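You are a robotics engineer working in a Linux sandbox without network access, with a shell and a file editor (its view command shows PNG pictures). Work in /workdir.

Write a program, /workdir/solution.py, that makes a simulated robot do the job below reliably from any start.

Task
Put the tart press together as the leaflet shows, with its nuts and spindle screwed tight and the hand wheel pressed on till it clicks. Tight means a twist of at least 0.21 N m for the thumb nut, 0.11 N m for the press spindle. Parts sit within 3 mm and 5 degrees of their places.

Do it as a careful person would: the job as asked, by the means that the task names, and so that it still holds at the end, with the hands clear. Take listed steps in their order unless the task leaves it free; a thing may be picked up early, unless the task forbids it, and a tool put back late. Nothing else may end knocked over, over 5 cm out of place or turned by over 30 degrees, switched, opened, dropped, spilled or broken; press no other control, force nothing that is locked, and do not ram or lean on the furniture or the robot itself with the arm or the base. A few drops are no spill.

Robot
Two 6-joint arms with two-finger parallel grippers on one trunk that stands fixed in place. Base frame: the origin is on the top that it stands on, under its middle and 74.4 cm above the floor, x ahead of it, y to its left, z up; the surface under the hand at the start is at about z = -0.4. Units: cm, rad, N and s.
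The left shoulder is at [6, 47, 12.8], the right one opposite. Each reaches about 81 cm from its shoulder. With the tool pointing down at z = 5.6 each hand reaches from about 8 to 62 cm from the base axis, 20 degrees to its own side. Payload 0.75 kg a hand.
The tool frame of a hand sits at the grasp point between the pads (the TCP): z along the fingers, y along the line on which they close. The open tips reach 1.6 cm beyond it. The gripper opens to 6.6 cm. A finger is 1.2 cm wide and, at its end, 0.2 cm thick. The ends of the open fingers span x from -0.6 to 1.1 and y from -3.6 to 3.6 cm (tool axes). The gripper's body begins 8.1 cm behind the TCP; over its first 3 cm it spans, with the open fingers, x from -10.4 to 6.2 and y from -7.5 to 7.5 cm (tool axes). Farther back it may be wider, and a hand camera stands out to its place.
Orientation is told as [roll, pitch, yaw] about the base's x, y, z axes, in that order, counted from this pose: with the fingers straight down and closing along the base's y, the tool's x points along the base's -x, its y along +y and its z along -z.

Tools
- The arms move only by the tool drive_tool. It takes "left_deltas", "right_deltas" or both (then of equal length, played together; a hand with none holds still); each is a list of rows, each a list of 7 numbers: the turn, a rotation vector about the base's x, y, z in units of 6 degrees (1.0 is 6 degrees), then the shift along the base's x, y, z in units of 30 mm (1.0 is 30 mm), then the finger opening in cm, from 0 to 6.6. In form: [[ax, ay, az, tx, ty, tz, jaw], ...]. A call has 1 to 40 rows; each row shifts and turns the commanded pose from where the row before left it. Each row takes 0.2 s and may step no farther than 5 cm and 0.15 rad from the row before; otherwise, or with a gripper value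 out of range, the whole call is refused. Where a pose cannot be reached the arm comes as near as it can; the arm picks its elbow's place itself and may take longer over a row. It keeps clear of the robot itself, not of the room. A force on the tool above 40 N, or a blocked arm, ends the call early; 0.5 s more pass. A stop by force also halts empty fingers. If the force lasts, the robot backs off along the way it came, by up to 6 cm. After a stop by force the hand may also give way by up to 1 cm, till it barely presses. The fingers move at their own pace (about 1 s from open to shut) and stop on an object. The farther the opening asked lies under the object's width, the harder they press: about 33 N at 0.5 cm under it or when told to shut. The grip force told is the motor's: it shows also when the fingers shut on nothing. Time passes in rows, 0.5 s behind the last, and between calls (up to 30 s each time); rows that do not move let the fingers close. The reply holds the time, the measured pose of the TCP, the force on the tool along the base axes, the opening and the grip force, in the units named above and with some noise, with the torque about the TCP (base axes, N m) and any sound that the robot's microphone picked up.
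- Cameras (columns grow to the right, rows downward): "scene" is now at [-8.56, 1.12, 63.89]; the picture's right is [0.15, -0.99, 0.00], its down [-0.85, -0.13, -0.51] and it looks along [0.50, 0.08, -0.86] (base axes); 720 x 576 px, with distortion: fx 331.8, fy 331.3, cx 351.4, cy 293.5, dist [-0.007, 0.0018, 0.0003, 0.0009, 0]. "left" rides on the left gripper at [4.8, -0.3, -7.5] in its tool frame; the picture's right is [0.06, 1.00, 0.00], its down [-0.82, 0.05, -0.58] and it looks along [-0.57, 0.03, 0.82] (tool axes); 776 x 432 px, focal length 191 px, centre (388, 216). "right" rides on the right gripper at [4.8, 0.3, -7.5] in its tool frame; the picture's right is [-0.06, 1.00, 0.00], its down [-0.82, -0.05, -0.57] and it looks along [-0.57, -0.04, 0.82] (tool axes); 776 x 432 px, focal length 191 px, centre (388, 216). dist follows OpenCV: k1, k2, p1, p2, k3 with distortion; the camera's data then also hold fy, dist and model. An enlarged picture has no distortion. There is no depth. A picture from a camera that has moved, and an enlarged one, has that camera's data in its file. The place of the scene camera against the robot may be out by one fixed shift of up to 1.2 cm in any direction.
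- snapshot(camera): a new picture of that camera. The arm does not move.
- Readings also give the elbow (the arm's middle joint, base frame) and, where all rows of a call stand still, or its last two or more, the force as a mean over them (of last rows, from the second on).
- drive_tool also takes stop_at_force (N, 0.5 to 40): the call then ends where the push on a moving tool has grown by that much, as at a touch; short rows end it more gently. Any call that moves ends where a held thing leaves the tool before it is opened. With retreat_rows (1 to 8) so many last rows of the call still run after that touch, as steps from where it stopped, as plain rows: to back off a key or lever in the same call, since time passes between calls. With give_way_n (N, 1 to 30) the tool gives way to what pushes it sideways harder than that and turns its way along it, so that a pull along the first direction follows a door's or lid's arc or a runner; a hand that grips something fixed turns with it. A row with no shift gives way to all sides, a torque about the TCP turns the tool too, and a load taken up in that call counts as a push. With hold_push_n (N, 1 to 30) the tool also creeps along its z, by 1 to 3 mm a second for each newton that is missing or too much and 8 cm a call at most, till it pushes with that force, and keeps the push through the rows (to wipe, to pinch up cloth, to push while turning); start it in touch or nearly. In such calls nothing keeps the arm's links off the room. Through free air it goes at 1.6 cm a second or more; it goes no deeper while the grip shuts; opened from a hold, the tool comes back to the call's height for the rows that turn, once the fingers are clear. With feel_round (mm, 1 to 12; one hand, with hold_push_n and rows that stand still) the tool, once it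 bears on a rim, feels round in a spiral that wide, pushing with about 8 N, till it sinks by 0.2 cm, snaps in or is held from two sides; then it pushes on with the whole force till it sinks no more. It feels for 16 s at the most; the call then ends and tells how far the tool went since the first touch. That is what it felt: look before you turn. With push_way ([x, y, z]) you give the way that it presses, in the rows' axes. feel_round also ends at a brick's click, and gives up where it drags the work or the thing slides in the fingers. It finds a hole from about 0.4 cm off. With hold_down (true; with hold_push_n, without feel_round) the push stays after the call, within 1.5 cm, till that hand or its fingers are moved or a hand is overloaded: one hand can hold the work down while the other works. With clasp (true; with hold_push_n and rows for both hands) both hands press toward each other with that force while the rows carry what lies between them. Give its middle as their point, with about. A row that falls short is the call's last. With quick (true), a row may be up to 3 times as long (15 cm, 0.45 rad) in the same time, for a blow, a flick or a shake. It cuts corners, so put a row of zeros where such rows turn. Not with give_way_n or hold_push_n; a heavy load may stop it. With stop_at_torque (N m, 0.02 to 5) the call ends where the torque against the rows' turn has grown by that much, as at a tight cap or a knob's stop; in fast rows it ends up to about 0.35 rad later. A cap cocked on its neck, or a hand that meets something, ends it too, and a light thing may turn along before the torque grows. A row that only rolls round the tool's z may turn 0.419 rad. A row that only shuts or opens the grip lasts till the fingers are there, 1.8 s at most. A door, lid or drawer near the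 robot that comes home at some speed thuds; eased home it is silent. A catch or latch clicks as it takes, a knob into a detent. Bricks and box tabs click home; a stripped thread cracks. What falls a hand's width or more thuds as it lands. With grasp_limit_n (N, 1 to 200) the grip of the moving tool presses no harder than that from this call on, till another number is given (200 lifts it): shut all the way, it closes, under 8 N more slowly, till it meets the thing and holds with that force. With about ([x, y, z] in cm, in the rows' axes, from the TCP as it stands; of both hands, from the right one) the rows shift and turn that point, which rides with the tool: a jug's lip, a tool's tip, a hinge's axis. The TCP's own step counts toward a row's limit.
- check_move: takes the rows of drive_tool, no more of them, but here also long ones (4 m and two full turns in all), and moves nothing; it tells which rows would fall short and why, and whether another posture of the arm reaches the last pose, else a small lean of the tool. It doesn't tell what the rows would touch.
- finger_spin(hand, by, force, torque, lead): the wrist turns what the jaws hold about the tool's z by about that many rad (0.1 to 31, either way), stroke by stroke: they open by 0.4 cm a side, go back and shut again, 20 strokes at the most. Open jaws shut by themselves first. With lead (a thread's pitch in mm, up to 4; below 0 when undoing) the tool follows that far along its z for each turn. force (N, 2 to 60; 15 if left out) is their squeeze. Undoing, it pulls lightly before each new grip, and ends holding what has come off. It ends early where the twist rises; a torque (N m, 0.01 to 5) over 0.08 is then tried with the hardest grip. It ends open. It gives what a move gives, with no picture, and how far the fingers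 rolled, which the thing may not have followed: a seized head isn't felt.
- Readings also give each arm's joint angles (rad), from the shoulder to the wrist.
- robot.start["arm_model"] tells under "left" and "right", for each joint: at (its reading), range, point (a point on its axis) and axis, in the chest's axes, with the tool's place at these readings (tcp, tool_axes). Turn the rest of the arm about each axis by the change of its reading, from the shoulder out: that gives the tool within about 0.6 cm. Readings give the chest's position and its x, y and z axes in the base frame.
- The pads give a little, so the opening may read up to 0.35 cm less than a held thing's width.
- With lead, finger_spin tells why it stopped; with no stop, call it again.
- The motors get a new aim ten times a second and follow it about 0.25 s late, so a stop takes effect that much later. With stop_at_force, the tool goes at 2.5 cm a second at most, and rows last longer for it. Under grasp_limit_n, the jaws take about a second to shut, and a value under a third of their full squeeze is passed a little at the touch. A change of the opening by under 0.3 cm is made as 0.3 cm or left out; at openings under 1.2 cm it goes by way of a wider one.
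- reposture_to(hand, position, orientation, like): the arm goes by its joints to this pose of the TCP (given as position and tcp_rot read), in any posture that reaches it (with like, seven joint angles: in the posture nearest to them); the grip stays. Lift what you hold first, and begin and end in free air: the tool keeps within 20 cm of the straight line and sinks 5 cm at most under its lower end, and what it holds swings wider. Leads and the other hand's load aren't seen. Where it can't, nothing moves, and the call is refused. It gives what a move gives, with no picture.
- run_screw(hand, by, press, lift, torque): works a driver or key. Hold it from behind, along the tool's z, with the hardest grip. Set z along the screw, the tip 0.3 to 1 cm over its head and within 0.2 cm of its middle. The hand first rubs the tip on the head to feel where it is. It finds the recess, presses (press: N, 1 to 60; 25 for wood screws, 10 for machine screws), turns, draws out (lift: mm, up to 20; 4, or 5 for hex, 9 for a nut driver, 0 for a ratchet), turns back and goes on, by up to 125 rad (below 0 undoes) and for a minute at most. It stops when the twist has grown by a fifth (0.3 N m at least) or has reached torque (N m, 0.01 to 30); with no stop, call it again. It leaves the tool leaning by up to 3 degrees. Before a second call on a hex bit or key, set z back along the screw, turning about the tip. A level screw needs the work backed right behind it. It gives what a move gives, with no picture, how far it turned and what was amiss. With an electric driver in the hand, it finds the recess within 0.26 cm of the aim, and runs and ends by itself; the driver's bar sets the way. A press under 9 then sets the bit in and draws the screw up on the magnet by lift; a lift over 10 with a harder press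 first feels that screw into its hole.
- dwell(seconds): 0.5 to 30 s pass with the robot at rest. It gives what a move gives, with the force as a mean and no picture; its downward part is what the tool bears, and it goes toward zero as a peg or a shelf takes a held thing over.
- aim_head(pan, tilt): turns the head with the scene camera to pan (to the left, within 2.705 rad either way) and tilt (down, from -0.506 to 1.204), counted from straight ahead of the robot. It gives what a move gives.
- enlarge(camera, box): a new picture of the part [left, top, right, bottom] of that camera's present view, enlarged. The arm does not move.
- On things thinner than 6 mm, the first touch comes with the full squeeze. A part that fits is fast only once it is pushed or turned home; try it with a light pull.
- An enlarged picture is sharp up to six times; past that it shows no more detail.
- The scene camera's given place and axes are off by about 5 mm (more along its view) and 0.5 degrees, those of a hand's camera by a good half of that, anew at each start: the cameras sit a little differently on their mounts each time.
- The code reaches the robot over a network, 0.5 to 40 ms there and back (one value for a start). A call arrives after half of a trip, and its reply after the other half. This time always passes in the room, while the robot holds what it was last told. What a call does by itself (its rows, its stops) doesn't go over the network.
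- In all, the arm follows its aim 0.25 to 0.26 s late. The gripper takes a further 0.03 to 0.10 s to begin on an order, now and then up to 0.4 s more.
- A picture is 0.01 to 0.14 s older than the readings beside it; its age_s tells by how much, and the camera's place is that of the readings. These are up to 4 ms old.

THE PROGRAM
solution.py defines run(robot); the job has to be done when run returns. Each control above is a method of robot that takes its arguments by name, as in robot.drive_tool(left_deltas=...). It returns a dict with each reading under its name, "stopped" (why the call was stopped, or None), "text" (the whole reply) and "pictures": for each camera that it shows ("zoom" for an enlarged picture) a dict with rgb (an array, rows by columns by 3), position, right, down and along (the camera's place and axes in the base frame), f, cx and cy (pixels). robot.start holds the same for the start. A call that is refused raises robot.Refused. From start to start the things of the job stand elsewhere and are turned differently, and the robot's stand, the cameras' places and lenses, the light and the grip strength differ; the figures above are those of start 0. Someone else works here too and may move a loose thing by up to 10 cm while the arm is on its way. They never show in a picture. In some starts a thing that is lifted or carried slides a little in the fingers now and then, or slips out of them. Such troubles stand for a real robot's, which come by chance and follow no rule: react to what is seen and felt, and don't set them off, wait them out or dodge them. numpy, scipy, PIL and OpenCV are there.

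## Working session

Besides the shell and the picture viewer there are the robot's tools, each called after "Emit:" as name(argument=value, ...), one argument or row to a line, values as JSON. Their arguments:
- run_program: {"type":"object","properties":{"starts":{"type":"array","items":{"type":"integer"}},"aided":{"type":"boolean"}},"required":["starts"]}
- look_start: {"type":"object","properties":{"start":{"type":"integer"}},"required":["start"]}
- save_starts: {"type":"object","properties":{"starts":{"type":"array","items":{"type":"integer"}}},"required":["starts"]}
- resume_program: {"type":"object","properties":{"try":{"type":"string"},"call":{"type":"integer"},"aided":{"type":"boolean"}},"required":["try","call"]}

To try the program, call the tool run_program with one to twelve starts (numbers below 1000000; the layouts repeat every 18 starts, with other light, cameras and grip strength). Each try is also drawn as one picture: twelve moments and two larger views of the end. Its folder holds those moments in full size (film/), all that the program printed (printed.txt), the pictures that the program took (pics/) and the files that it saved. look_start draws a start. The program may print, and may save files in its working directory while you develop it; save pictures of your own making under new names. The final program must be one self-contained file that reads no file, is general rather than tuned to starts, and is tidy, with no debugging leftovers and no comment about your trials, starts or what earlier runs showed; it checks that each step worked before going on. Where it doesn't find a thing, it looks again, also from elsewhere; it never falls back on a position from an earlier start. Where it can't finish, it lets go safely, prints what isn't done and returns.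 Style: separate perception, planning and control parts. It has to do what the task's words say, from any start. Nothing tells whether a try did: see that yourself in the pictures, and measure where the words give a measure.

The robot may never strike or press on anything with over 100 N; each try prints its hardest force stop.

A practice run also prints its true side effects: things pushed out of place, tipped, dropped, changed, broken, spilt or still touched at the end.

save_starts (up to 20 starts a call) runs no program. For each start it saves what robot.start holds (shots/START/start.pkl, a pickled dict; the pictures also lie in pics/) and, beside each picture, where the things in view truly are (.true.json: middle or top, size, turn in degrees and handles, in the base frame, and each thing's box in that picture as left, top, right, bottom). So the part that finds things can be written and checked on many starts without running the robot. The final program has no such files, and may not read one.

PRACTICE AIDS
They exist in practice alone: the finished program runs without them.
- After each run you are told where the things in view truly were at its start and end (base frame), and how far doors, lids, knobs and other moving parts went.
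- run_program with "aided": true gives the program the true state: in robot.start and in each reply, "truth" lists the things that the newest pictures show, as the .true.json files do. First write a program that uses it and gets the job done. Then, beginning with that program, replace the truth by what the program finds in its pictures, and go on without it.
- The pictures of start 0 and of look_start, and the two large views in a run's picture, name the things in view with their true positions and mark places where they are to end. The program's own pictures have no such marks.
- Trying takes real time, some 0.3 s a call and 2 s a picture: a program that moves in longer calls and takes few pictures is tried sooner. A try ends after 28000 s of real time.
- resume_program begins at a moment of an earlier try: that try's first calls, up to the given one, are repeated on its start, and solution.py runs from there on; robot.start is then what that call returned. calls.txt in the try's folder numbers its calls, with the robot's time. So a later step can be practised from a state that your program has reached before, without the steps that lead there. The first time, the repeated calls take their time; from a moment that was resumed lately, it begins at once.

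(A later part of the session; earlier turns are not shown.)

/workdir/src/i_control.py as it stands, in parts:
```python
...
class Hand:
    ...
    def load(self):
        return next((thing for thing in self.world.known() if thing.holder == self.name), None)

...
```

```bash
cd /workdir && cat src/g_detect.py src/i_control.py
```

```text
# ======================================================================
# Perception: finding things and free room on the table
# ======================================================================

MAP_LOW, MAP_SIZE = np.array([-40.0, -90.0]), (135, 200)
MAP_CELLS = np.stack([*np.mgrid[:MAP_SIZE[0], :MAP_SIZE[1]], np.zeros(MAP_SIZE)], -1) + np.r_[MAP_LOW, 0]
FINE_SHIFTS = np.mgrid[-4:5, -4:5, :1].reshape(3, -1).T * 0.17


def map_index(points):
    cells = np.clip(np.rint(points[..., :2] - MAP_LOW).astype(int), 0, np.array(MAP_SIZE) - 1)
    return cells[..., 0], cells[..., 1]


def morphed(mask, operation, radius):
    return cv2.morphologyEx(mask.astype(np.uint8), operation, disc(radius)) > 0


def within(points, low, high):
    return ((points[..., :len(low)] >= low) & (points[..., :len(low)] <= high)).all(-1)


@functools.lru_cache(maxsize=None)
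def sketch(shape, direction):
    """A few of the edges that a shape shows from afar."""
    eye = 50 * unit(np.array(direction) + 0.01)
    edges = shape.edges(eye, 0.35 + 0.08 * shape.bound)
    return edges[~shape.hides(edges[:, :3] + 0.05 * edges[:, 6:9], eye)]


class Find:
    def __init__(self, kind, frame, score):
        self.kind, self.pose, self.score = kind, frame, score
        self.skin = carried(frame, SHAPES[kind].skin)

    def overlaps(self, skin):
        near = cKDTree(skin).query(self.skin, distance_upper_bound=0.6)[0] < 0.6
        return near.sum() > 0.25 * min(len(skin), len(self.skin))


class View:
    """A picture in which things are looked for on the table: first by colour, then by their edges."""

    GOOD_SCORE = 0.6

    def __init__(self, world, picture):
        self.world, self.picture = world, picture
        self.layers = functools.lru_cache(picture.edge_layers)
        self._refresh()
        logs = np.log(cv2.GaussianBlur(picture.rgb, (0, 0), 1.2).astype(np.float32) + 10)
        red, green, blue = cv2.split(logs - self._table_tone(logs))
        light, warm, tint = (red + green + blue) / 3, red - blue, np.abs(red + blue - 2 * green)
        shade = np.clip(-light, 0, 1)
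        contrast = cv2.morphologyEx(light, cv2.MORPH_GRADIENT, disc(3))
        plain = (warm > -1.1) & (tint < 0.45) & (light > -1.3)
        pale = plain & ((warm < -0.07) | (light > 0.15))
        self.masks = {
            "green": (red - green < -0.3) & (green - blue > -0.45) & (green > -1.3),
            "blue": (green - blue < -0.35) & (warm < -0.75) & (blue > -0.6),
            "yellow": (green - blue > 0.4) & (red - green < 0.7) & (red > -1.2),
            "red": red - green > 0.55,
            "dark": np.maximum(red, green) < -0.5,
            "brown": (warm > -0.1) & (light < -0.15) | (warm > 0.12),
            "pale": pale,
            "metal": pale | plain & (contrast > 0.2) & (warm < 0.25),
            "printed": morphed(contrast > 0.3, cv2.MORPH_DILATE, 8),
            "table": (light > -0.75) & (light < 0.25) & (warm > -0.15) & (warm < 0.13 + 1.1 * shade)
            & (tint < 0.09 + 0.3 * shade) & (contrast < 0.25),
            "foreign": (contrast > 0.3) | (tint > 0.4) | (light < -0.9)}

    def _refresh(self):
        """Takes up what the world has learnt about the camera and the things in view."""
        self.back = inverse(self.world.camera(self.picture))
        self.projection = np.r_[np.c_[self.picture.focal * np.eye(2), self.picture.centre], [UP]] @ self.back[:3]
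        self.free = np.pad((~self.taken(0.3) & (self.picture.covered == 0))[2:-2, 2:-2], 2)

    def _flat_cells(self, points):
        if not points.size:
            return np.zeros(points.shape[:-1], int)
        pixels = cv2.perspectiveTransform(points.reshape(-1, 1, 3).astype(np.float32), self.projection)
        column, row = (np.clip(pixels[..., i] + 0.5, 0, self.picture.size[i] - 1).astype(np.int32) for i in (0, 1))
        return (row * int(self.picture.size[0]) + column).reshape(points.shape[:-1])

    def cells(self, points):
        seen = carried(self.back, points)
        row, column, shown = self.picture.cells(self.picture.pixels(seen))
        return row, column, shown & (seen[..., 2] > 2.5)

    def _table_tone(self, logs):
        """The colour of the bare table at each pixel, followed outward from the middle of the work place."""
        row, column, shown = self.cells(MAP_CELLS)
        colours = cv2.blur(logs, (5, 5))[row, column]
        inner = shown & within(MAP_CELLS, (0, -30), (50, 55))
        if inner.sum() < 50:
            return np.median(logs, (0, 1))
        tone = np.broadcast_to(np.median(colours[inner], 0), colours.shape)
        for _ in range(12):
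            off = colours - tone
            light = off.mean(2, keepdims=True)
            weights = inner * np.exp(-(light[..., 0] / 0.25) ** 2 - (((off - light) / 0.06) ** 2).sum(2))
            sums = cv2.GaussianBlur(np.dstack([colours * weights[..., None], weights]), (0, 0), 4)
            tone = (sums[..., :3] + 1e-4 * tone) / (sums[..., 3:] + 1e-4)
            inner = shown & morphed(morphed(weights > 0.3, cv2.MORPH_OPEN, 1), cv2.MORPH_DILATE, 6)
        ground = np.array([[0, 1, MAP_LOW[0]], [1, 0, MAP_LOW[1]], [0, 0, 0], [0, 0, 1]])
        return cv2.warpPerspective(tone.astype(np.float32), self.projection @ ground,
                                   tuple(map(int, self.picture.size)), borderMode=cv2.BORDER_REPLICATE)

    def taken(self, margin):
        """The pixels that show known things."""
        mask = np.zeros(self.picture.rgb.shape[:2], np.uint8)
        for thing in self.world.known():
            frame = self.back @ self.world.pose(thing)
            for solid in thing.shape.solids:
                points = carried(frame, solid.skin(2.0))
                points = points[points[:, 2] > 2.5]
                if len(points):
                    hull = cv2.convexHull(self.picture.pixels(points).astype(np.int32))
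                    cv2.fillConvexPoly(mask, hull, 1)
                    cv2.polylines(mask, [hull], True, 1, 1 + int(2 * margin * self.picture.focal / points[:, 2].mean()))
        return mask > 0

    def find(self, things, rests_of, low=(-12, -60), high=(80, 95)):
        """The poses of as many of the things as are found between two corners, in the rests that rests_of gives."""
        self._refresh()
        finds = [find for kind in dict.fromkeys(thing.kind for thing in things) for rest in rests_of(kind)
                 for find in self._candidates(kind, rest, low, high) if find.score > self.GOOD_SCORE]
        skins, found = [carried(self.world.pose(thing), thing.shape.skin) for thing in self.world.known()], {}
        for find in sorted(finds, key=lambda find: -find.score):
            waiting = [thing for thing in things if thing.kind == find.kind and thing not in found]
            if waiting and not any(find.overlaps(skin) for skin in skins):
                found[waiting[0]] = find
                skins.append(find.skin)
        return found

    def _share(self, points, mask):
        cells = self._flat_cells(points)
        shown = self.free.take(cells)
        return (mask.take(cells) & shown).sum(-1) / np.maximum(shown.sum(-1), 0.3 * points.shape[-2])

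    def _candidates(self, kind, rest, low, high):
        shape, mask = SHAPES[kind], self.masks[COLOURS[kind]]
        step, yaws, tipped = 0.5 + 0.01 * shape.bound, np.zeros(1), abs(rest[2, 2]) < 0.99
        if kind == "leaflet":
            yaws, low, high = np.arange(-0.3, 0.31, 0.03), (35, -20), (75, 60)
        elif tipped or not shape.round:
            yaws = np.arange(0, np.pi * (1 + tipped), 0.7 / shape.bound)
        probes = carried(rest, shape.skin[np.random.default_rng(0).permutation(len(shape.skin))[:24]])
        middle = carried(rest, shape.middle)
        inside, outside = probes - 0.25 * unit(probes - middle), probes + 3.5 * unit((probes - middle) * (1, 3, 0))
        row, column, shown = self.cells(MAP_CELLS + middle)
        coloured = morphed(mask & self.free, cv2.MORPH_OPEN, 3)[row, column] & shown
        places = np.mgrid[low[0]:high[0]:step, low[1]:high[1]:step, :1].reshape(3, -1).T
        places = places[morphed(coloured, cv2.MORPH_DILATE, 1 + int(shape.bound / 2))[map_index(places)]]
        tries = []
        for yaw in yaws:
            turn = about_z(yaw).T
            kept = places[self._share(places[:, None] + inside[:6] @ turn, mask) > 0.3]
            shares = (self._share(kept[:, None] + inside @ turn, mask)
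                      - 0.6 * self._share(kept[:, None] + outside @ turn, mask) * (kind != "leaflet"))
            kept, shares = kept[shares > 0.33], shares[shares > 0.33]
            patches = np.floor(kept[:, :2] / 30) @ (1, 100)
            for patch in np.unique(patches):
                chosen = np.flatnonzero(patches == patch)
                chosen = chosen[np.argsort(-shares[chosen])[:800]]
                group, centre = kept[chosen], kept[chosen].mean(0)
                scores = (self._edge_scores(shape, upright(centre, yaw) @ rest, group - centre, [0], 5)[0]
                          + 0.4 * shares[chosen])
                for _ in range(4):
                    best = np.argmax(scores)
                    tries.append((scores[best], upright(group[best], yaw) @ rest))
                    scores = scores - 9 * (np.linalg.norm(group - group[best], axis=1) < 2)
        turns, finer = np.array([0, -0.25, 0.25, -0.5, 0.5])[:1 + 4 * (len(yaws) > 1)] / shape.bound, []
        for _, frame in sorted(tries, key=lambda entry: -entry[0])[:10 + len(yaws)]:
            scores = self._edge_scores(shape, frame, FINE_SHIFTS, turns, 2)
            turn, shift = np.unravel_index(np.argmax(scores), scores.shape)
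            finer.append((scores.max(), pose(frame[:3, 3] + FINE_SHIFTS[shift], about_z(turns[turn]) @ frame[:3, :3])))
        for _, frame in sorted(finer, key=lambda entry: -entry[0])[:7]:
            frame, score = self._settle(shape, frame)
            colour, table = (self._share(carried(frame @ inverse(rest), points), self.masks[name])
                             for points, name in ((inside, COLOURS[kind]), (outside, "table")))
            yield Find(kind, frame, score - 0.6 * max(0.65 - colour, 0) - 0.2 * max(0.5 - table, 0))

    def _edge_scores(self, shape, frame, shifts, turns, slack):
        """For each turn and shift of a pose: how many of the shape's edges have their like nearby."""
        edges = sketch(shape, tuple(np.rint(4 * unit(inverse(self.back @ frame)[:3, 3]))))
        layer = layer_of(Outline(self.picture, self.back @ frame, edges).normals)
        points = np.array([edges[:, :3] @ (about_z(turn) @ frame[:3, :3]).T for turn in turns]) + frame[:3, 3]
        cells = self._flat_cells(points.astype(np.float32)[:, None] + shifts.astype(np.float32)[:, None])
        values = np.where(self.free.take(cells), self.layers(slack).take(cells + layer * self.free.size), 90)
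        return values @ edges[:, 9] / edges[:, 9].sum() / 255

    def _settle(self, shape, frame):
        """Slides a shape on the table till its edges fit.  Gives its pose and how well they do."""
        height, score = frame[2, 3], 0.0
        for doubts in ((2.0, 1.6, 1.2), (0.9, 0.6, 0.4, 0.2)):
            edges, share = self.world.shown_edges(self.picture, shape, frame, most=200)
            if edges[:, 9].sum() < 8:
                return frame, 0.0
            outline = Outline(self.picture, self.back @ frame, edges)
            outline.probe(self.picture, 2 * doubts[0] + 2)
            ways = np.diag([0, 0, 0, 0, 0, 0, 0.6])
            ways[:6, :6] = np.kron(np.eye(2), frame[:3, :3].T) * (1, 1, 0.04 * shape.bound, 0.01, 0.01, 0.2)
            change = np.zeros(7)
            for doubt in doubts:
                stiffness, force, _ = outline.pull(ways @ change, doubt)
                change += np.linalg.solve(ways.T @ stiffness @ ways + np.eye(7), ways.T @ force - change)
            change = ways @ change
            frame = nudged(frame, change[:6])
            row, column, _ = self.picture.cells(outline.pixels + outline.flow @ change[:6])
            aligned = np.average(self.layers(1)[layer_of(outline.normals), row, column], weights=outline.weights) / 255
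            score = (outline.clearness(change) + aligned) / 2 - 0.4 * max(0.6 - share, 0)
        ray = frame[:3, 3] - inverse(self.back)[:3, 3]
        return shifted(frame, ray * (height - frame[2, 3]) / ray[2]), score + 0.008 * min(shape.bound, 15)

    def terrain(self):
        """For each cell of the map: how high anything foreign may stand there, and whether it is bare table."""
        self._refresh()
        row, column, shown = self.cells(MAP_CELLS)
        taken = self.taken(1.0)[row, column]
        bare = morphed(self.masks["table"], cv2.MORPH_ERODE, 2)[row, column] & shown & ~taken
        labels = cv2.connectedComponents(morphed(bare, cv2.MORPH_OPEN, 1).astype(np.uint8), connectivity=4)[1]
        table = (labels > 0) & np.isin(labels, labels[within(MAP_CELLS, (5, -30), (45, 55))])
        places = np.concatenate([MAP_CELLS[table]] + [carried(self.world.pose(thing), thing.shape.skin) + 4
                                                     for thing in self.world.known()])
        axes = self.world.pose(self.world.of_kind("leaflet")[0])[:3, :2]
        outside = (MAP_CELLS @ axes - (places @ axes).max(0)).max(2)
        own = np.any([within(MAP_CELLS, arm.shoulder[:2] - 14, arm.shoulder[:2] + 14)
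                      for arm in self.world.arms.values()], 0)
        open_ground = shown & ~taken & ~own & (MAP_CELLS[..., 0] > 8) & (outside < -5)
        foreign = morphed(self.masks["foreign"], cv2.MORPH_DILATE, 4)[row, column] & open_ground
        rising = morphed(morphed(foreign, cv2.MORPH_CLOSE, 3) & open_ground & ~table, cv2.MORPH_OPEN, 1)
        heights, eye = 100.0 * (outside > 3), inverse(self.back)[:3, 3]
        for height in range(1, 28):
            heights[rising] = height
            rising &= ~table[map_index(eye + (MAP_CELLS - eye) * eye[2] / (eye[2] - height))]
        inside = cv2.fillConvexPoly(np.zeros(MAP_SIZE, np.uint8), cv2.convexHull(np.argwhere(table)[:, ::-1].copy()), 1)
        return heights, (inside > 0) & (heights == 0) & (table | taken)


# ======================================================================
# Control
# ======================================================================

class Hand:
    """Drives one arm.  Its joints stick, so each is aimed past its goal by its dead band."""

    DEAD_BAND = np.array([1.4, 16.5, 4.2, 1.4, 2.6, 3.0]) * 1e-3

    def __init__(self, robot, world, name):
        self.robot, self.world, self.name, self.arm = robot, world, name, world.arms[name]
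        self.aim, self.jaw = self.angles.copy(), min(self.opening, 6.6)
        self.reply = robot.start

    @property
    def angles(self):
        return self.world.angles[self.name]

    @property
    def opening(self):
        return self.world.openings[self.name]

    @property
    def tool(self):
        return self.world.pose(self.name)

    @property
    def load(self):
        return next((thing for thing in self.world.known() if thing.holder == self.name), None)

    def call(self, control, **arguments):
        self.reply = getattr(self.robot, control)(**arguments)
        for hand in HANDS:
            self.world.arm_moved(hand, self.world.arms[hand].read(self.reply), self.reply[hand + "_grip_width"])
        return self.reply

    def send(self, aims, **options):
        """Plays a row for each set of angles."""
        rows, tools = [], [self.arm.forward(aim) for aim in [self.aim, *aims]]
        for a, b in zip(tools, tools[1:]):
            turn, shift = rotation_vector(b[:3, :3] @ a[:3, :3].T), (b - a)[:3, 3]
            parts = 1 + int(max(np.linalg.norm(turn) / 0.148, np.linalg.norm(shift) / 4.95))
            rows += [[*map(float, np.r_[turn / np.radians(6), shift / 3] / parts), float(self.jaw)]] * parts
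        self.aim = np.array(aims[-1])
        for first in range(0, len(rows), 40):
            stopped = self.call("drive_tool", **{self.name + "_deltas": rows[first:first + 40]}, **options)["stopped"]
            if stopped:
                self.aim = self.angles.copy()
                raise Setback(f"the {self.name} arm was {stopped}")

    def follow(self, corners, pace=1.0, free=True):
        """Goes through sets of angles.  In free air, where the joints end up shows where their aim truly is."""
        start = self.angles
        corners = np.array([start, *corners])
        dense = np.concatenate([np.linspace(a, b, 2 + int(np.abs(b - a).max() / 0.05))[1:]
                                for a, b in zip(corners, corners[1:])])
        dense = np.vstack([start, dense])
        tools = [self.arm.forward(angles) for angles in dense]
        twists = np.array([twist_between(a, b) for a, b in zip(tools, tools[1:])])
        lengths = np.max([np.linalg.norm(twists[:, :3], axis=1) / 4.2, np.linalg.norm(twists[:, 3:], axis=1) / 0.135,
                          np.abs(np.diff(dense, axis=0)).max(1) / 0.16], 0) / pace
        stretched = np.abs(np.diff(dense[:, 1:3], axis=0)).max(1) / (0.16 * np.clip(dense[1:, 2] - self.arm.kink, 0.3, 2) ** 2)
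        clock = np.r_[0, np.cumsum(np.maximum(lengths, stretched) + 1e-9)]
        count = int(np.ceil(clock[-1] + min(clock[-1], 1.6)))
        speeds = np.minimum(1, np.minimum(0.5 + 0.5 * np.arange(count), 0.25 + 0.4 * np.arange(count)[::-1]))
        times = np.cumsum(speeds) / speeds.sum() * clock[-1]
        aims, lead, last = [], self.aim - start, start
        for angles in np.array([np.interp(times, clock, column) for column in dense.T]).T:
            moving = np.abs(angles - last) > 3e-4
            lead, last = np.where(moving, self.DEAD_BAND * np.sign(angles - last), lead), np.where(moving, angles, last)
            aims.append(angles + lead)
        self.send(aims + aims[-1:])
        if free:
            off = np.abs((self.angles - corners[-1]) * JOINT_LEVERS).max()
            if off > 3.0:
                raise Setback(f"the {self.name} arm ended {off:.0f} cm off")
            slid = (np.abs(self.angles - start) > 1e-3) & (np.abs(lead) == self.DEAD_BAND)
            self.aim = self.angles + np.where(slid, lead, np.clip(self.aim - self.angles, -self.DEAD_BAND, self.DEAD_BAND))

    def miss(self, goal, point):
        """How far a point of the tool is from where a goal puts it, and the turn that is left."""
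        tool = self.tool
        return np.r_[carried(goal, point) - carried(tool, point), rotation_vector(goal[:3, :3] @ tool[:3, :3].T)]

    def nudge(self, shift, turn=0.0):
        """Shifts the aim a little and turns it about the vertical, which is finer than aiming the joints anew."""
        aim = self.arm.forward(self.aim)
        angles = self.arm.solve(pose(aim[:3, 3] + shift, about_z(turn) @ aim[:3, :3]))
        if angles is None:
            raise Setback(f"the {self.name} arm reaches no farther")
        self.send([angles] * 2)

    def set_jaw(self, opening, force=200):
        """Moves the fingers, and takes the strain off the joints."""
        self.jaw = opening
        if np.abs((self.aim - self.angles) / self.DEAD_BAND).max() > 1.01:
            self.send([self.angles], grasp_limit_n=force)
        self.send([self.aim] * 2, grasp_limit_n=force)
```

```bash
cd /workdir && cat src/j_work.py src/k_task.py dev/debug.py ov.sh
```

```text
# ======================================================================
# Looking and moving about
# ======================================================================

class Worker:
    """Moves the hands about the table and keeps the world's estimate up to date."""

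    HEAD = {"pan": 0.3, "tilt": 1.02}
    REST_BEARINGS = {"left": -2.45, "right": 2.45}
    STAGES = (("leaflet",), ("base",), ("peg", "die", "spring", "plate", "bush", "punch", "bar", "bridge", "nut", "wheel"),
              ("tin", "block"), ("spindle",))

    def __init__(self, robot):
        self.robot, self.world = robot, World(robot.start)
        self.hands = {name: Hand(robot, self.world, name) for name in HANDS}
        self.terrain = np.zeros(MAP_SIZE), np.zeros(MAP_SIZE, bool)
        self.in_doubt = False

    # ---- moving

    def room(self, hand, ignored=()):
        return Room(self.world, self.terrain[0], hand.name, ignored)

    def rest_angles(self, hand):
        room = self.room(hand)
        return room.solve(room.posture(self.REST_BEARINGS[hand.name], 30, 23))

    def park(self, hand):
        if np.abs(hand.angles - self.rest_angles(hand)).max() > 0.3:
            self.go(hand, self.rest_angles(hand))

    def go(self, hand, angles):
        corners = None if angles is None else self.room(hand).route(hand.angles, angles, hand.opening, hand.load)
        if corners is None:
            raise Setback(f"no free way for the {hand.name} arm")
        hand.follow(corners, 0.75 if hand.load else 1.0)

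    def travel(self, hand, tool):
        for other in self.hands.values():
            if other is not hand:
                self.park(other)
        self.go(hand, self.room(hand).solve(tool, -0.04))

    def glide(self, hand, tool, free=True):
        corners = self.room(hand).line(hand.tool, tool)
        if corners:
            hand.follow(corners, 0.3, free)

    def descend(self, hand, tool, point, height, steer=0.7, firmest=0.45):
        """Brings a point of the tool down to a height over where a pose puts it, or till it has aimed so far past
        what stops it.  On the way it steers by a share of its error.  Tells the height reached."""
        miss, push = hand.miss(tool, point), 0.0
        for _ in range(80):
            left = -miss[2] - height
            if left < 0.08 or push > firmest:
                break
            if left > 1.6 and not push:
                stride = left - 1.1 if steer else min(left - 1.1, 1.3)
                self.glide(hand, raised(tool, -miss[2] - stride), steer > 0)
            else:
                stride = 0.28 if push else min(left, 0.28)
                hand.nudge((*steer * miss[:2], -stride), steer * miss[5] * (abs(miss[5]) > 0.006))
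            before, miss = miss, hand.miss(tool, point)
            sunk = miss[2] - before[2]
            push = push + stride - sunk if sunk < 0.35 * stride else 0.0
        return -miss[2]

    # ---- looking

    def picture(self, hand, zoom=1.0, at=None):
        if zoom == 1:
            return Picture(hand.name, self.robot.snapshot(camera=hand.name)["pictures"][hand.name])
        whole = Picture(hand.name, self.robot.start["pictures"][hand.name])
        size = whole.size / zoom
        corner = np.clip(whole.pixels(carried(inverse(self.world.camera(whole)), at)) - size / 2, 0, whole.size - size)
        box = [int(n) for n in np.r_[corner, corner + size]]
        return Picture(hand.name, self.robot.enlarge(camera=hand.name, box=box)["pictures"]["zoom"])

    def scene_picture(self):
        whole, tiles = Picture("scene", self.robot.start["pictures"]["scene"]), []
        size = np.minimum(np.array([0.78, 0.66]) * whole.focal, whole.size * (0.343, 0.4))
        for place in itertools.product((-1.48, -0.5, 0.48), (-0.99, -0.01)):
            corner = np.clip(whole.size / 2 + size * place, 0, whole.size - size)
            box = [int(n) for n in np.r_[corner, corner + size]]
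            tiles.append(self.robot.enlarge(camera="scene", box=box)["pictures"]["zoom"])
        return Picture("scene", joined(tiles))

    def look(self, hand, focus=(), zoom=1.0, at=None):
        """Fits the things on the table, then the press, then each thing in focus.  Tells how well each was seen."""
        picture, world = self.picture(hand, zoom, at), self.world
        world.cover_robot(picture)
        others = [thing for thing in world.known() if thing not in focus and thing.holder not in HANDS]
        press = [thing for thing in others if world.base in (thing, thing.holder)]
        seen = {}
        for group in [[thing for thing in others if thing not in press], press] + [[thing] for thing in focus]:
            seen.update(world.fit(picture, group))
        self.note_absences(picture, {thing: seen[thing] for thing in others if thing in seen})
        return seen

    def note_absences(self, picture, seen):
        """Forgets the loose things that a picture ought to show plainly, but doesn't."""
        for thing, met in seen.items():
            if met < World.SEEN and thing.holder is None and thing.kind != "leaflet":
                share = self.world.shown_edges(picture, thing.shape, self.world.pose(thing), thing)[1]
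                distance = np.linalg.norm((self.world.pose(thing) - self.world.camera(picture))[:3, 3])
                if share > 0.6 and thing.shape.bound * picture.focal / distance > 10:
                    self.world.forget(thing)
                    self.in_doubt = True

    def detect(self, picture, toppled=False):
        """Looks in a picture for the things whose places aren't known."""
        def rests_of(kind):
            return SHAPES[kind].rests if toppled else SHAPES[kind].rests[:1 + (kind == "spindle")]

        self.world.cover_robot(picture)
        view = View(self.world, picture)
        for kinds in self.STAGES:
            missing = [thing for thing in self.world.things if thing.kind in kinds and not thing.known]
            found = view.find(missing, rests_of) if missing else {}
            for thing, find in found.items():
                lying = 0.05 * (find.pose[2, 2] < 0.9)
                frame = find.pose if lying else upright(find.pose[:3, 3], yaw_of(find.pose))
                self.world.put(thing, None, frame, (10, 10, lying, lying, lying, 0.3 * (lying or not thing.shape.round)))
            self.world.fit(picture, list(found), search=False, most=len(found))
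        return view

    def survey(self):
        """Looks over the whole table from the head."""
        for hand in self.hands.values():
            if not hand.load:
                self.park(hand)
        picture = self.scene_picture()
        self.world.cover_robot(picture)
        loose = [thing for thing in self.world.known() if thing.holder is None]
        self.note_absences(picture, self.world.fit(picture, loose, most=len(loose)))
        self.detect(picture)
        self.terrain = self.detect(picture, toppled=bool(loose)).terrain()

    def calibrate(self, hand):
        """Learns the arm's errors from a few different views of the table."""
        places = [self.world.pose(thing)[:3, 3] for thing in self.world.known()]
        way = np.median(places, 0) - hand.arm.shoulder
        for i, (bearing, *posture) in enumerate(((0, 30, 26, 0, 0), (0.25, 42, 24, 0.9, 0.1), (-0.25, 42, 24, -0.9, 0.3),
                                                 (0, 28, 22, 0, -0.25), (0.1, 47, 23, 0.3, 0.15))):
            with contextlib.suppress(Setback):
                self.travel(hand, self.room(hand).posture(np.arctan2(way[1], way[0]) + bearing, *posture))
                picture = self.picture(hand)
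                if i == 0:
                    self.world.fit_fingers(picture)
                self.world.cover_robot(picture)
                self.world.fit(picture, self.world.known(), most=14)

    def search(self, toppled=False):
        """Looks for missing things from the hands, where the head cannot see."""
        for name, bearing, reach in (("left", 1.0, 18), ("left", 0.2, 45), ("left", 1.6, 20), ("left", 0.2, 20),
                                     ("left", -0.6, 45), ("left", -1.2, 25), ("right", 0.2, 20), ("right", 0.8, 45),
                                     ("right", 1.4, 25)):
            if all(thing.known for thing in self.world.things):
                return
            hand = self.hands[name]
            with contextlib.suppress(Setback):
                self.travel(hand, self.room(hand).posture(bearing, reach, 22))
                self.look(hand)
                self.detect(self.picture(hand), toppled)

    def take_stock(self):
        self.survey()
        self.search(toppled=True)
        self.in_doubt = False

    def get_ready(self):
        for hand in self.hands.values():
            room = self.room(hand)
            hand.follow([room.solve(room.posture(hand.angles[0], 28, 29)), self.rest_angles(hand)])
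        self.robot.aim_head(**self.HEAD)
        self.survey()
        for hand in reversed(self.hands.values()):
            self.calibrate(hand)
        self.search()


# ======================================================================
# The job
# ======================================================================

# A step of the leaflet: the part, its places along the base, and the kind of thing that guides it.  Then the heights
# of its foot: when it is home, where it meets its guide, from where it comes straight down, and how far above home
# it is let go because the hand can go no lower.
Step = collections.namedtuple("Step", "kind places guide foot entry clear gap")
STEPS = (Step("peg", SEATS, "base", 2.2, 2.8, 2.8, 0),
         Step("die", SEATS, "peg", 2.8, 4.0, 5.4, 0),
         Step("tin", SEATS, "die", 4.02, 4.6, 5.4, 0.3),
         Step("spring", PILLARS, "base", 2.12, SHOULDER_TOP, STUD_TOP, 1.0),
         Step("plate", (0,), "base", 9.05, SHOULDER_TOP, STUD_TOP, 0),
         Step("bush", PILLARS, "base", 9.05, SHOULDER_TOP, STUD_TOP, 0),
         Step("punch", SEATS, "plate", 6.73, 8.8, 10.3, 0),
         Step("bar", (0,), "punch", 11.25, 12.23, 12.3, 0),
         Step("bridge", (0,), "base", SHOULDER_TOP, STUD_TOP, STUD_TOP, 0))


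class Fitter(Worker):
    """Takes parts and puts them in their places."""

    MOST_TILT = 0.45
    FAIR_COST = 2.9
    CLEARLY = 0.62

    # ---- taking

    def sees(self, hand, thing, *spreads):
        """Looks closely at a thing, allowing for each of the spreads in turn till it is seen."""
        for spread in spreads:
            before = thing.local
            self.world.loosen(thing, np.multiply(spread, (1, 1, 1, 1, 1, thing.local[2, 2] < 0.9 or not thing.shape.round)))
            middle = carried(self.world.pose(thing), thing.shape.middle)
            if self.look(hand, [thing], 1.6 if thing.shape.bound < 4 else 1.15, middle).get(thing, 0) > self.CLEARLY:
                return True
            thing.local = before
        return False

    def lose(self, thing, reason):
        self.world.forget(thing)
        self.in_doubt = True
        raise Setback(f"the {thing.kind} {reason}")

    def grip(self, thing, choice):
        hand, world = self.hands[choice.hand], self.world
        width, hand.jaw = openings(thing.kind)
        relative = inverse(world.pose(thing)) @ choice.tool
        self.travel(hand, raised(choice.tool, PICK_RISE))
        if not self.sees(hand, thing, (0.15, 0.15, 0.02, 0.005, 0.005, 0.02)):
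            self.lose(thing, "isn't where it was")
        if self.in_doubt:
            raise Setback(f"something near the {thing.kind} has moved")
        if self.descend(hand, world.pose(thing) @ relative, UP, 0.0) > 0.3:
            self.lose(thing, "isn't free to be gripped")
        hand.set_jaw(0.0, GRIPS[thing.kind].force)
        if not width - 0.6 < hand.opening < width + 0.25:
            self.lose(thing, "was missed by the fingers")
        held = inverse(hand.tool) @ world.pose(thing)
        held[1, 3] -= carried(held, UP * GRIPS[thing.kind].height)[1]
        world.put(thing, hand.name, hand.tool @ held, (0.08, 0.04, 0.05, 0.02, 0.02, 0.02))
        return hand

    def take(self, thing, choice):
        hand = self.grip(thing, choice)
        self.glide(hand, raised(hand.tool, PICK_RISE))
        self.check_hold(hand)

    def check_hold(self, hand):
        """Finds how the held thing sits in the fingers."""
        if not self.sees(hand, hand.load, (0.1, 0.02, 0.1, 0.01, 0.04, 0.01), (0.4, 0.03, 0.4, 0.02, 0.15, 0.02)):
            raise Setback(f"the {hand.load.kind} can't be made out in the fingers")

    # ---- putting down

    def tool_for(self, hand, frame):
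        """The pose of the tool that puts what it holds at a pose, with the least turn."""
        thing = hand.load
        now = self.world.pose(thing)
        if thing.shape.round:
            frame = pose(frame[:3, 3], turn_between(now[:3, 2], frame[:3, 2]) @ now[:3, :3])
        elif frame[:3, 0] @ now[:3, 0] < 0:
            frame = frame @ upright((0, 0, 0), np.pi)
        return frame @ inverse(thing.local)

    def bring_over(self, hand, goal):
        """Carries the held thing to where it can come straight down on a goal."""
        thing = hand.load
        for _ in range(3):
            held, gap = thing.local, max(goal.gap, 0.2)
            choice = Planner(self.world, self.terrain, thing).placing(hand.name, held, goal._replace(gap=gap))
            if choice.cost == np.inf:
                raise Setback(f"the {thing.kind} can't be put down as it is held")
            self.travel(hand, raised(choice.tool, goal.rise - gap))
            self.check_hold(hand)
            if np.abs(carried(held, thing.shape.skin) - carried(thing.local, thing.shape.skin)).max() < 0.4:
                return

    def insert(self, hand, goal_now, entry):
        """Lines the held thing up just above the height at which it meets its guide, and lowers it home."""
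        thing = hand.load
        for attempt in range(4):
            self.descend(hand, self.tool_for(hand, goal_now().pose), thing.local[:3, 3], entry + 0.9)
            self.check_hold(hand)
            goal, foot = goal_now(), thing.local[:3, 3]
            tool = self.tool_for(hand, goal.pose)
            if np.abs(hand.miss(tool, foot) * (4, 4, 0, 40, 40, 50)).max() > 1:
                self.glide(hand, raised(tool, entry + 1.6))
                self.glide(hand, raised(tool, entry + 1.0))
            self.descend(hand, tool, foot, entry)
            left = self.descend(hand, tool, foot, goal.gap or -0.6, 0.0, 0.45 + 0.3 * attempt) - goal.gap
            self.world.loosen(self.world.base, (0.08, 0.08, 0, 0, 0, 0.008))
            if left < 0.25:
                return
            self.glide(hand, raised(hand.tool, entry + 1.6 - left - goal.gap), free=False)
        raise Setback(f"the {thing.kind} doesn't go home")

    def release(self, hand, holder, gap=0.0):
        """Lets go, and looks where the thing has come to rest."""
        thing, world = hand.load, self.world
        world.put(thing, holder, raised(world.pose(thing), -gap), np.zeros(6))
        hand.set_jaw(openings(thing.kind)[1])
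        self.glide(hand, raised(hand.tool, PICK_RISE))
        if not self.sees(hand, thing, (0.12, 0.12, 0.15, 0.03, 0.03, 0.02), (0.5, 0.5, 0.6, 0.12, 0.12, 0.05)):
            self.lose(thing, "isn't where it was put")

    def put_down(self, hand, stop):
        self.bring_over(hand, stop)
        if self.in_doubt:
            raise Setback("something on the table has moved")
        self.descend(hand, self.tool_for(hand, stop.pose), hand.load.local[:3, 3], 0.6)
        self.descend(hand, self.tool_for(hand, stop.pose), hand.load.local[:3, 3], -0.6, 0.0, 0.3)
        self.release(hand, None)

    # ---- the leaflet's steps

    def goal(self, step, x):
        """Where a part belongs, given where its guides truly are."""
        offsets = [thing.local[:2, 3] - (thing.place, 0) for thing in self.world.of_kind(step.guide)
                   if thing.place is not None and abs(thing.place - x) < 4]
        place = np.r_[np.mean(offsets or [(0, 0)], 0) + (x, 0), step.foot]
        return Goal(self.world.pose(self.world.base) @ pose(place), step.clear - step.foot + 2.0, step.gap)

    def fit(self, hand, step, x):
        thing, world = hand.load, self.world
        self.bring_over(hand, self.goal(step, x))
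        self.insert(hand, functools.partial(self.goal, step, x), step.entry - step.foot)
        self.release(hand, world.base, step.gap)
        if step.clear == STUD_TOP:
            self.glide(hand, raised(hand.tool, max(STUD_TOP + 3 - hand.tool[2, 3], 0)))
        turn = 0.0 if thing.shape.round else wrapped(yaw_of(thing.local), np.pi)
        if (np.linalg.norm(thing.local[:3, 3] - (x, 0, step.foot)) > 0.3
                or max(angle_between(thing.local[:3, 2], UP), abs(turn)) > np.radians(5)):
            raise Setback(f"the {thing.kind} doesn't sit in its place")
        thing.place = x

    def advance(self, step, x):
        """Does the next thing that brings a part toward a place."""
        if self.in_doubt:
            self.take_stock()
        world, goal = self.world, self.goal(step, x)
        things = [thing for thing in world.of_kind(step.kind) if thing.known and thing.place is None]
        if not things or not world.base.known:
            self.in_doubt = True
            raise Setback(f"no {step.kind if world.base.known else 'base'} is to be seen")
        thing = min(things, key=lambda thing: (thing.holder not in HANDS,
                                               flat_distance(world.pose(thing)[:3, 3], goal.pose[:3, 3])))
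        planner = Planner(world, self.terrain, thing)
        if thing.holder not in HANDS:
            self.take(thing, planner.first_grasp(world.pose(thing), goal, self.MOST_TILT))
        hand = self.hands[thing.holder]
        stop = planner.next_stop(hand.name, thing.local, goal, self.MOST_TILT)
        if stop is goal:
            self.fit(hand, step, x)
        else:
            self.put_down(hand, stop)

    def recover(self):
        """Frees the hands after a setback."""
        for hand in self.hands.values():
            if hand.load:
                hand.call("dwell", seconds=1.5)
                if hand.opening < 0.5:
                    self.world.forget(hand.load)
                    self.in_doubt = True
            if not hand.load and hand.jaw == 0:
                hand.set_jaw(min(hand.opening + 1.3, 6.6))
            if hand.tool[2, 3] < STUD_TOP + 3:
                self.glide(hand, raised(hand.tool, 2.5))

    def accomplish(self, step, x):
        for _ in range(10):
            try:
                self.advance(step, x)
            except Setback as setback:
                print(f"Setback: {setback}.")
                with contextlib.suppress(Setback):
                    self.recover()
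            if any(thing.place == x for thing in self.world.of_kind(step.kind)):
                return True
        return False

    def assemble(self):
        for step in STEPS:
            for x in step.places:
                if not any(thing.place == x for thing in self.world.of_kind(step.kind)) and not self.accomplish(step, x):
                    return


def run(robot):
    fitter = Fitter(robot)
    fitter.get_ready()
    fitter.assemble()


# ---- development hooks
import pickle, time, traceback, os, sys
np.set_printoptions(suppress=True, linewidth=200, precision=2)
DBG = dict(n=0, t0=time.time(), t=0, pic=0)
def log(*a):
    with open('log.txt', 'a') as f: print(f"{DBG['n']}|{DBG['t']:.0f}", *a, file=f)
class Spy:
    def __init__(s, r): s.r = r; s.start = r.start; s.Refused = r.Refused
    def __getattr__(s, name):
        def f(**k):
            DBG['n'] += 1; r = getattr(s.r, name)(**k); DBG['t'] = r.get('time_s', DBG['t'])
            if r.get('stopped') or name in ('finger_spin',) or 'sound' in r['text'] or 'hear' in r['text'] or 'hold_push_n' in k:
                log('!', name, {a: b for a, b in k.items() if 'deltas' not in a}, r.get('stopped'), {a: b for a, b in r.items() if not a.startswith(('left', 'right', 'chest', 'head', 'time', 'text', 'pictures', 'truth', 'stopped'))}, r['text'].split('time_s')[0][:400])
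            if 'truth' in r: DBG['truth'] = r['truth']
            return r
        return f
def draw(w, pic, met):
    im = pic.rgb.copy(); back = inverse(w.camera(pic))
    cv2.drawContours(im, cv2.findContours(pic.covered, cv2.RETR_LIST, cv2.CHAIN_APPROX_SIMPLE)[0], -1, (0, 160, 255), 1)
    for t in w.known():
        e = w.shown_edges(pic, t.shape, w.pose(t), t)[0]
        if not len(e): continue
        px = pic.pixels(carried(back @ w.pose(t), e[:, :3]))
        for p, k in zip(px, e[:, 9]): cv2.circle(im, tuple(np.rint(p * 8).astype(int)), 5, (255, 0, 255) if k == 1 else (0, 255, 255), -1, cv2.LINE_AA, 3)
        if t in met:
            for c, k in (((0, 0, 0), 3), ((255, 255, 255), 1)): cv2.putText(im, f'{t.kind} {met[t]:.2f}', (int(px[:, 0].min()), max(12, int(px[:, 1].min()) - 3)), 0, .42, c, k)
    os.makedirs('ov', exist_ok=True); cv2.imwrite(f"ov/{DBG['n']:04d}.jpg", im[..., ::-1])
def wrap(cls, name, before=None, after=None):
    old = getattr(cls, name)
    def new(self, *a, **k):
        c = before(self, *a, **k) if before else None
        r = old(self, *a, **k)
        if after: after(self, r, c, *a, **k)
        return r
    setattr(cls, name, new)
U = np.array([10, 10, 10, 57.3, 57.3, 57.3])
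def f1(v): return '[' + ' '.join(f'{x:.1f}' for x in v) + ']'
def told(T): return f1(np.r_[T[:3, 3] * 10, np.degrees(np.arcsin(T[:2, 2])), np.degrees(yaw_of(T))])
wrap(Worker, 'picture', after=lambda s, r, c, *a, **k: DBG.update(last=r))
def after_look(s, r, c, hand, focus=(), *a, **k):
    draw(s.world, DBG['last'], r); w = s.world
    log('  look', 'tool', f1(twist_between(c[0], hand.tool) * U), f"base {r.get(w.base, 0):.2f}", f1((twist_between(c[1], w.pose(w.base)) * U)[[0, 1, 5]]), *[f"{t.kind} {r.get(t, 0):.2f} {f1(twist_between(p, t.local) * U)}" for t, p in zip(focus, c[2])])
wrap(Worker, 'look', lambda s, hand, focus=(), *a, **k: (hand.tool, s.world.pose(s.world.base), [t.local for t in focus]), after_look)
def after_detect(s, r, c, pic, *a, **k):
    draw(s.world, pic, {}); log('detect', pic.camera, 'missing', [t.kind for t in s.world.things if not t.known], 'new', *[f'{t.kind}{f1(s.world.pose(t)[:2, 3])}' for t in s.world.known() if t not in c])
wrap(Worker, 'detect', lambda s, *a, **k: s.world.known(), after_detect)
wrap(Worker, 'calibrate', after=lambda s, r, c, h: log('calibrated', h.name, np.degrees(s.world.mean[s.world.slots['offsets', h.name]]), s.world.mean[s.world.slots['mount', h.name]] * U, s.world.doubt(h.name) * U))
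wrap(Worker, 'descend', lambda s, *a: DBG['n'], lambda s, r, c, h, t, p, z, *a: log('  desc', DBG['n'] - c, f'to {z:.2f} got {r:.2f}', f1((h.miss(t, p) * U)[[0, 1, 3, 4, 5]]), f1(h.reply[h.name + '_ft_force'])))
wrap(Fitter, 'grip', lambda s, t, c, *a: log('take', t.kind, c.hand, f'cost {c.cost:.1f}', told(c.tool), f1(s.room(s.hands[c.hand]).solve(c.tool))), lambda s, r, c, t, *a: log('  took', f'{r.opening:.2f}', r.reply[r.name + '_grip_force']))
wrap(Fitter, 'release', lambda s, h, *a: h.load, lambda s, r, c, *a: log('put', c.kind, c.holder and 'on ' + getattr(c.holder, 'kind', 'hand'), told(c.local)))
wrap(World, 'forget', lambda s, t: log('FORGET', t.kind, told(s.pose(t))))
_si = Setback.__init__
def _sinit(s, *a): _si(s, *a); log('SETBACK', *a)
Setback.__init__ = _sinit
def save(s, *a, **k):
    w = s.world; ix = lambda h: w.things.index(h) if isinstance(h, Thing) else h
    os.makedirs('st', exist_ok=True); log('STEP', *[getattr(x, 'kind', x) for x in a])
    pickle.dump(dict(n=DBG['n'], start=s.robot.start if not os.path.exists('st/first.pkl') else None, mean=w.mean, cov=w.covariance, angles=w.angles, openings=w.openings, things=[(ix(t.holder), t.local, t.known, t.place) for t in w.things], terrain=s.terrain, hands={n: (h.aim, h.jaw) for n, h in s.hands.items()}, done=getattr(s, 'done', None)), open(f"st/{DBG['n']}.pkl", 'wb'))
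    if not os.path.exists('st/first.pkl'): os.link(f"st/{DBG['n']}.pkl", 'st/first.pkl')
def restore(robot, path):
    d = pickle.load(open(path, 'rb')); robot.start = pickle.load(open(os.path.dirname(path) + '/first.pkl', 'rb'))['start']; s = Fitter(robot); w = s.world
    w.mean, w.covariance, w.angles, w.openings, s.terrain, DBG['n'] = d['mean'], d['cov'], d['angles'], d['openings'], d['terrain'], d['n']
    if d['done'] is not None: s.done = d['done']
    for t, (h, t.local, t.known, t.place) in zip(w.things, d['things']): t.holder = w.things[h] if isinstance(h, int) else h
    for n, h in s.hands.items(): h.aim, h.jaw = d['hands'][n]
    return s
wrap(Fitter, 'accomplish', save)
wrap(Fitter, 'assemble', after=lambda s, *a: save(s))
_run = run
def run(robot):
    try:
        if RESUME: (globals().get('experiment') or Fitter.assemble)(restore(Spy(robot), RESUME))
        else: _run(Spy(robot))
    except Exception: log(traceback.format_exc()[-900:]); print('EXC')
    log('END real', round(time.time() - DBG['t0']), 'cpu', round(time.process_time()))
#!/bin/bash
# ov.sh run n n n : montage of overlays -> /tmp/m.png
r=$1; shift; python - "$r" "$@" <<'P'
import sys,cv2,numpy as np,glob
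ims=[]
for n in sys.argv[2:]:
    im=cv2.imread(f'/workdir/runs/{sys.argv[1]}/ov/{int(n):04d}.jpg'); 
    if len(sys.argv)>3: im=cv2.resize(im,(776,432),interpolation=cv2.INTER_AREA)
    cv2.putText(im,n,(5,425),0,.6,(0,255,255),2); ims.append(im)
if len(ims)>1:
    ims+=[0*ims[0]]*(len(ims)%2); ims=[np.vstack([np.hstack(ims[i:i+2]) for i in range(0,len(ims),2)])]
cv2.imwrite('/tmp/m.png',ims[0])
P
```

View /workdir/start0/pics/000_scene.png

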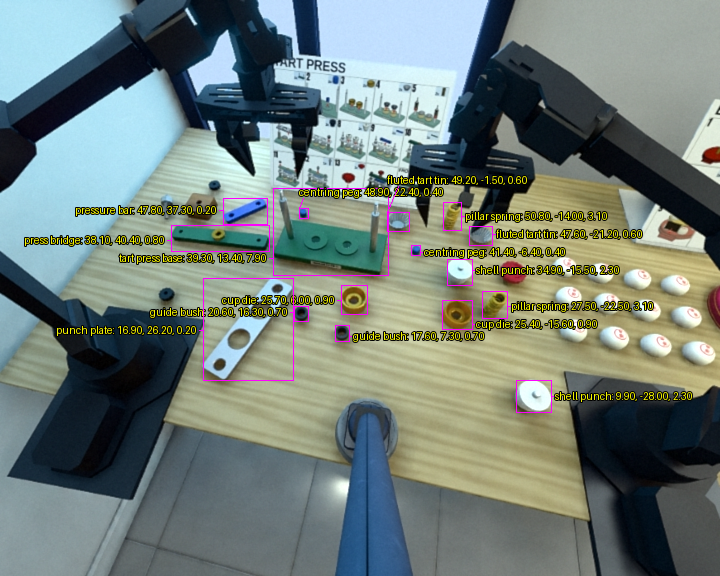

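```bash
cd /workdir && ls pics dev runs | head -120; python - <<'P'
import json
d=json.load(open('shots/0/pics/000_scene.true.json')) if __import__('os').path.exists('shots/0/pics/000_scene.true.json') else None
print(json.dumps(d)[:2500])
P
cat start0/pics/000_scene.json | head -c 1500
```

```text
dev:
base0.py
cal0.py
cal1.py
cal2.py
cal3.py
cal4.py
carve.py
debug.py
e1.py
e2.py
e3.py
e4.py
e5.py
e6.py
fing.pkl
fing.py
fing2.py
fr.py
fr2.py
fr3.py
geo.py
hand0.pkl
hand1.pkl
hand2.pkl
kin1.py
kin2.py
lib.py
p1.py
plot.py
scene0.pkl
scene1.pkl
scene2.pkl
t1.py
t2.py
t3.py
t4.py
t5.py
t6.py
t7.py
t8.py
t9.py
x1.py
x1a.py

pics:
m.png
m1.png
m2.png

runs:
002_start0
003_start0
004_start0
004_start1
004_start2
005_start0
006_start0
006_start3
007_start1
008_start1
008_start12
008_start13
008_start16
008_start2
008_start4
008_start5
008_start6
008_start7
008_start9
009_start0
009_start13
010_start0
011_start0
012_start0
013_start0
014_start0
015_start0
016_start0
017_start0
017_start13
017_start4
{"time_s": 0.0, "things": [{"name": "tart press base", "centre": [39.3, 13.4, 7.9], "size": [25.0, 11.0, 16.7], "yaw": -93.0, "tilt": 0, "foot_top_z": [-0.4, 16.3], "box": [273, 188, 388, 275]}, {"name": "centring peg", "centre": [48.9, 22.4, 0.4], "size": [1.9, 1.9, 1.8], "yaw": 146.0, "tilt": 0, "foot_top_z": [-0.4, 1.3], "box": [299, 208, 308, 218]}, {"name": "cup die", "centre": [25.4, -15.6, 0.9], "size": [5.6, 5.6, 2.6], "yaw": 173.0, "tilt": 0, "foot_top_z": [-0.4, 2.2], "box": [442, 300, 472, 329]}, {"name": "fluted tart tin", "centre": [47.6, -21.2, 0.6], "size": [5.5, 5.5, 2.1], "yaw": -179.0, "tilt": 0, "foot_top_z": [-0.4, 1.7], "box": [469, 226, 492, 245]}, {"name": "pillar spring", "centre": [50.8, -14.0, 3.1], "size": [2.9, 2.8, 7.0], "yaw": 16.0, "tilt": 0, "foot_top_z":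 [-0.4, 6.6], "box": [443, 202, 461, 230]}, {"name": "guide bush", "centre": [20.6, 16.3, 0.7], "size": [2.9, 2.9, 2.2], "yaw": 64.0, "tilt": 0, "foot_top_z": [-0.4, 1.8], "box": [294, 306, 308, 321]}, {"name": "shell punch", "centre": [34.9, -15.5, 2.3], "size": [5.2, 5.2, 5.5], "yaw": -53.0, "tilt": 0, "foot_top_z": [-0.4, 5.1], "box": [447, 259, 472, 285]}, {"name": "centring peg", "centre": [41.4, -6.4, 0.4], "size": [1.9, 1.9, 1.8], "yaw": -138.0, "tilt": 0, "foot_top_z": [-0.4, 1.3], "box": [411, 245, 420, 255]}, {"name": "cup die", "centre": [25.7, 6.0, 0.9], "size": [5.6, 5.6, 2.6], "yaw": 112.0, "tilt": 0, "foot_top_z": [-0.4, 2.2], "box": [341, 285, 367, 314]}, {"name": "fluted tart tin", "centre": [49.2, -1.5, 0.6], "size": [5.5, 5.5, 2.1], "yaw": 118.0, "tilt": 0, "foot_top_z": [-0.4, 1.7], "box": [387, 212, 409, 231]}, {"name": "pillar spring", "centre": [27.5, -22.5, 3.1], "size": [2.9, 2.8, 7.0], "yaw": 85.0, "tilt": 0, "foot_top_z": [-0.4, 6.6], "box": [482, 291, 507, 318]}, {"name": "guide bush", "centre": [17.6, 7.3, 0.7], "size": [2.9, 2.9, 2.2], "yaw": 20.0, "tilt": 0, "foot_top_z": [-0.4, 1.8], "box": [335, 325, 349, 341]}, {"name": "shell punch", "centre": [9.9, -28.0, 2.3], "size": [5.2, 5.2, 5.5], "yaw": 97.0, "tilt": 0, "foot_top_z": [-0.4, 5.1], "box": [516, 380, 551, 412]}, {"name": "punch plate", "centre": [16.9, 26.2, 0.2], "size": [23.2, 5.6, 1.2], "yaw": 160.0, "tilt": 0, "foot_top_z": [-0.4, 0.8], "box": [203, 278, 293, 380]}, {"name": "pressure bar", "centre": [47.8, 37.3, 0.2], "size": [11.0, 2.8, 1.2], "yaw": 132.0, "tilt": 0, "foot_top_z": [-0.4, 0.8], "box": [223, 198, 267, 224]}, {"name": "press bridge", "centre": [38.1, 40.4, 0.8], "siz
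{"position": [-8.56, 1.12, 63.89], "right": [0.1486, -0.9889, 0.0], "down": [-0.851, -0.1279, -0.5094], "along": [0.5038, 0.0757, -0.8605], "f": 331.8, "cx": 351.4, "cy": 293.5, "fy": 331.3, "dist": [-0.007, 0.0018, 0.0003, 0.0009, 0], "model": "radial", "age_s": 0.036}
```

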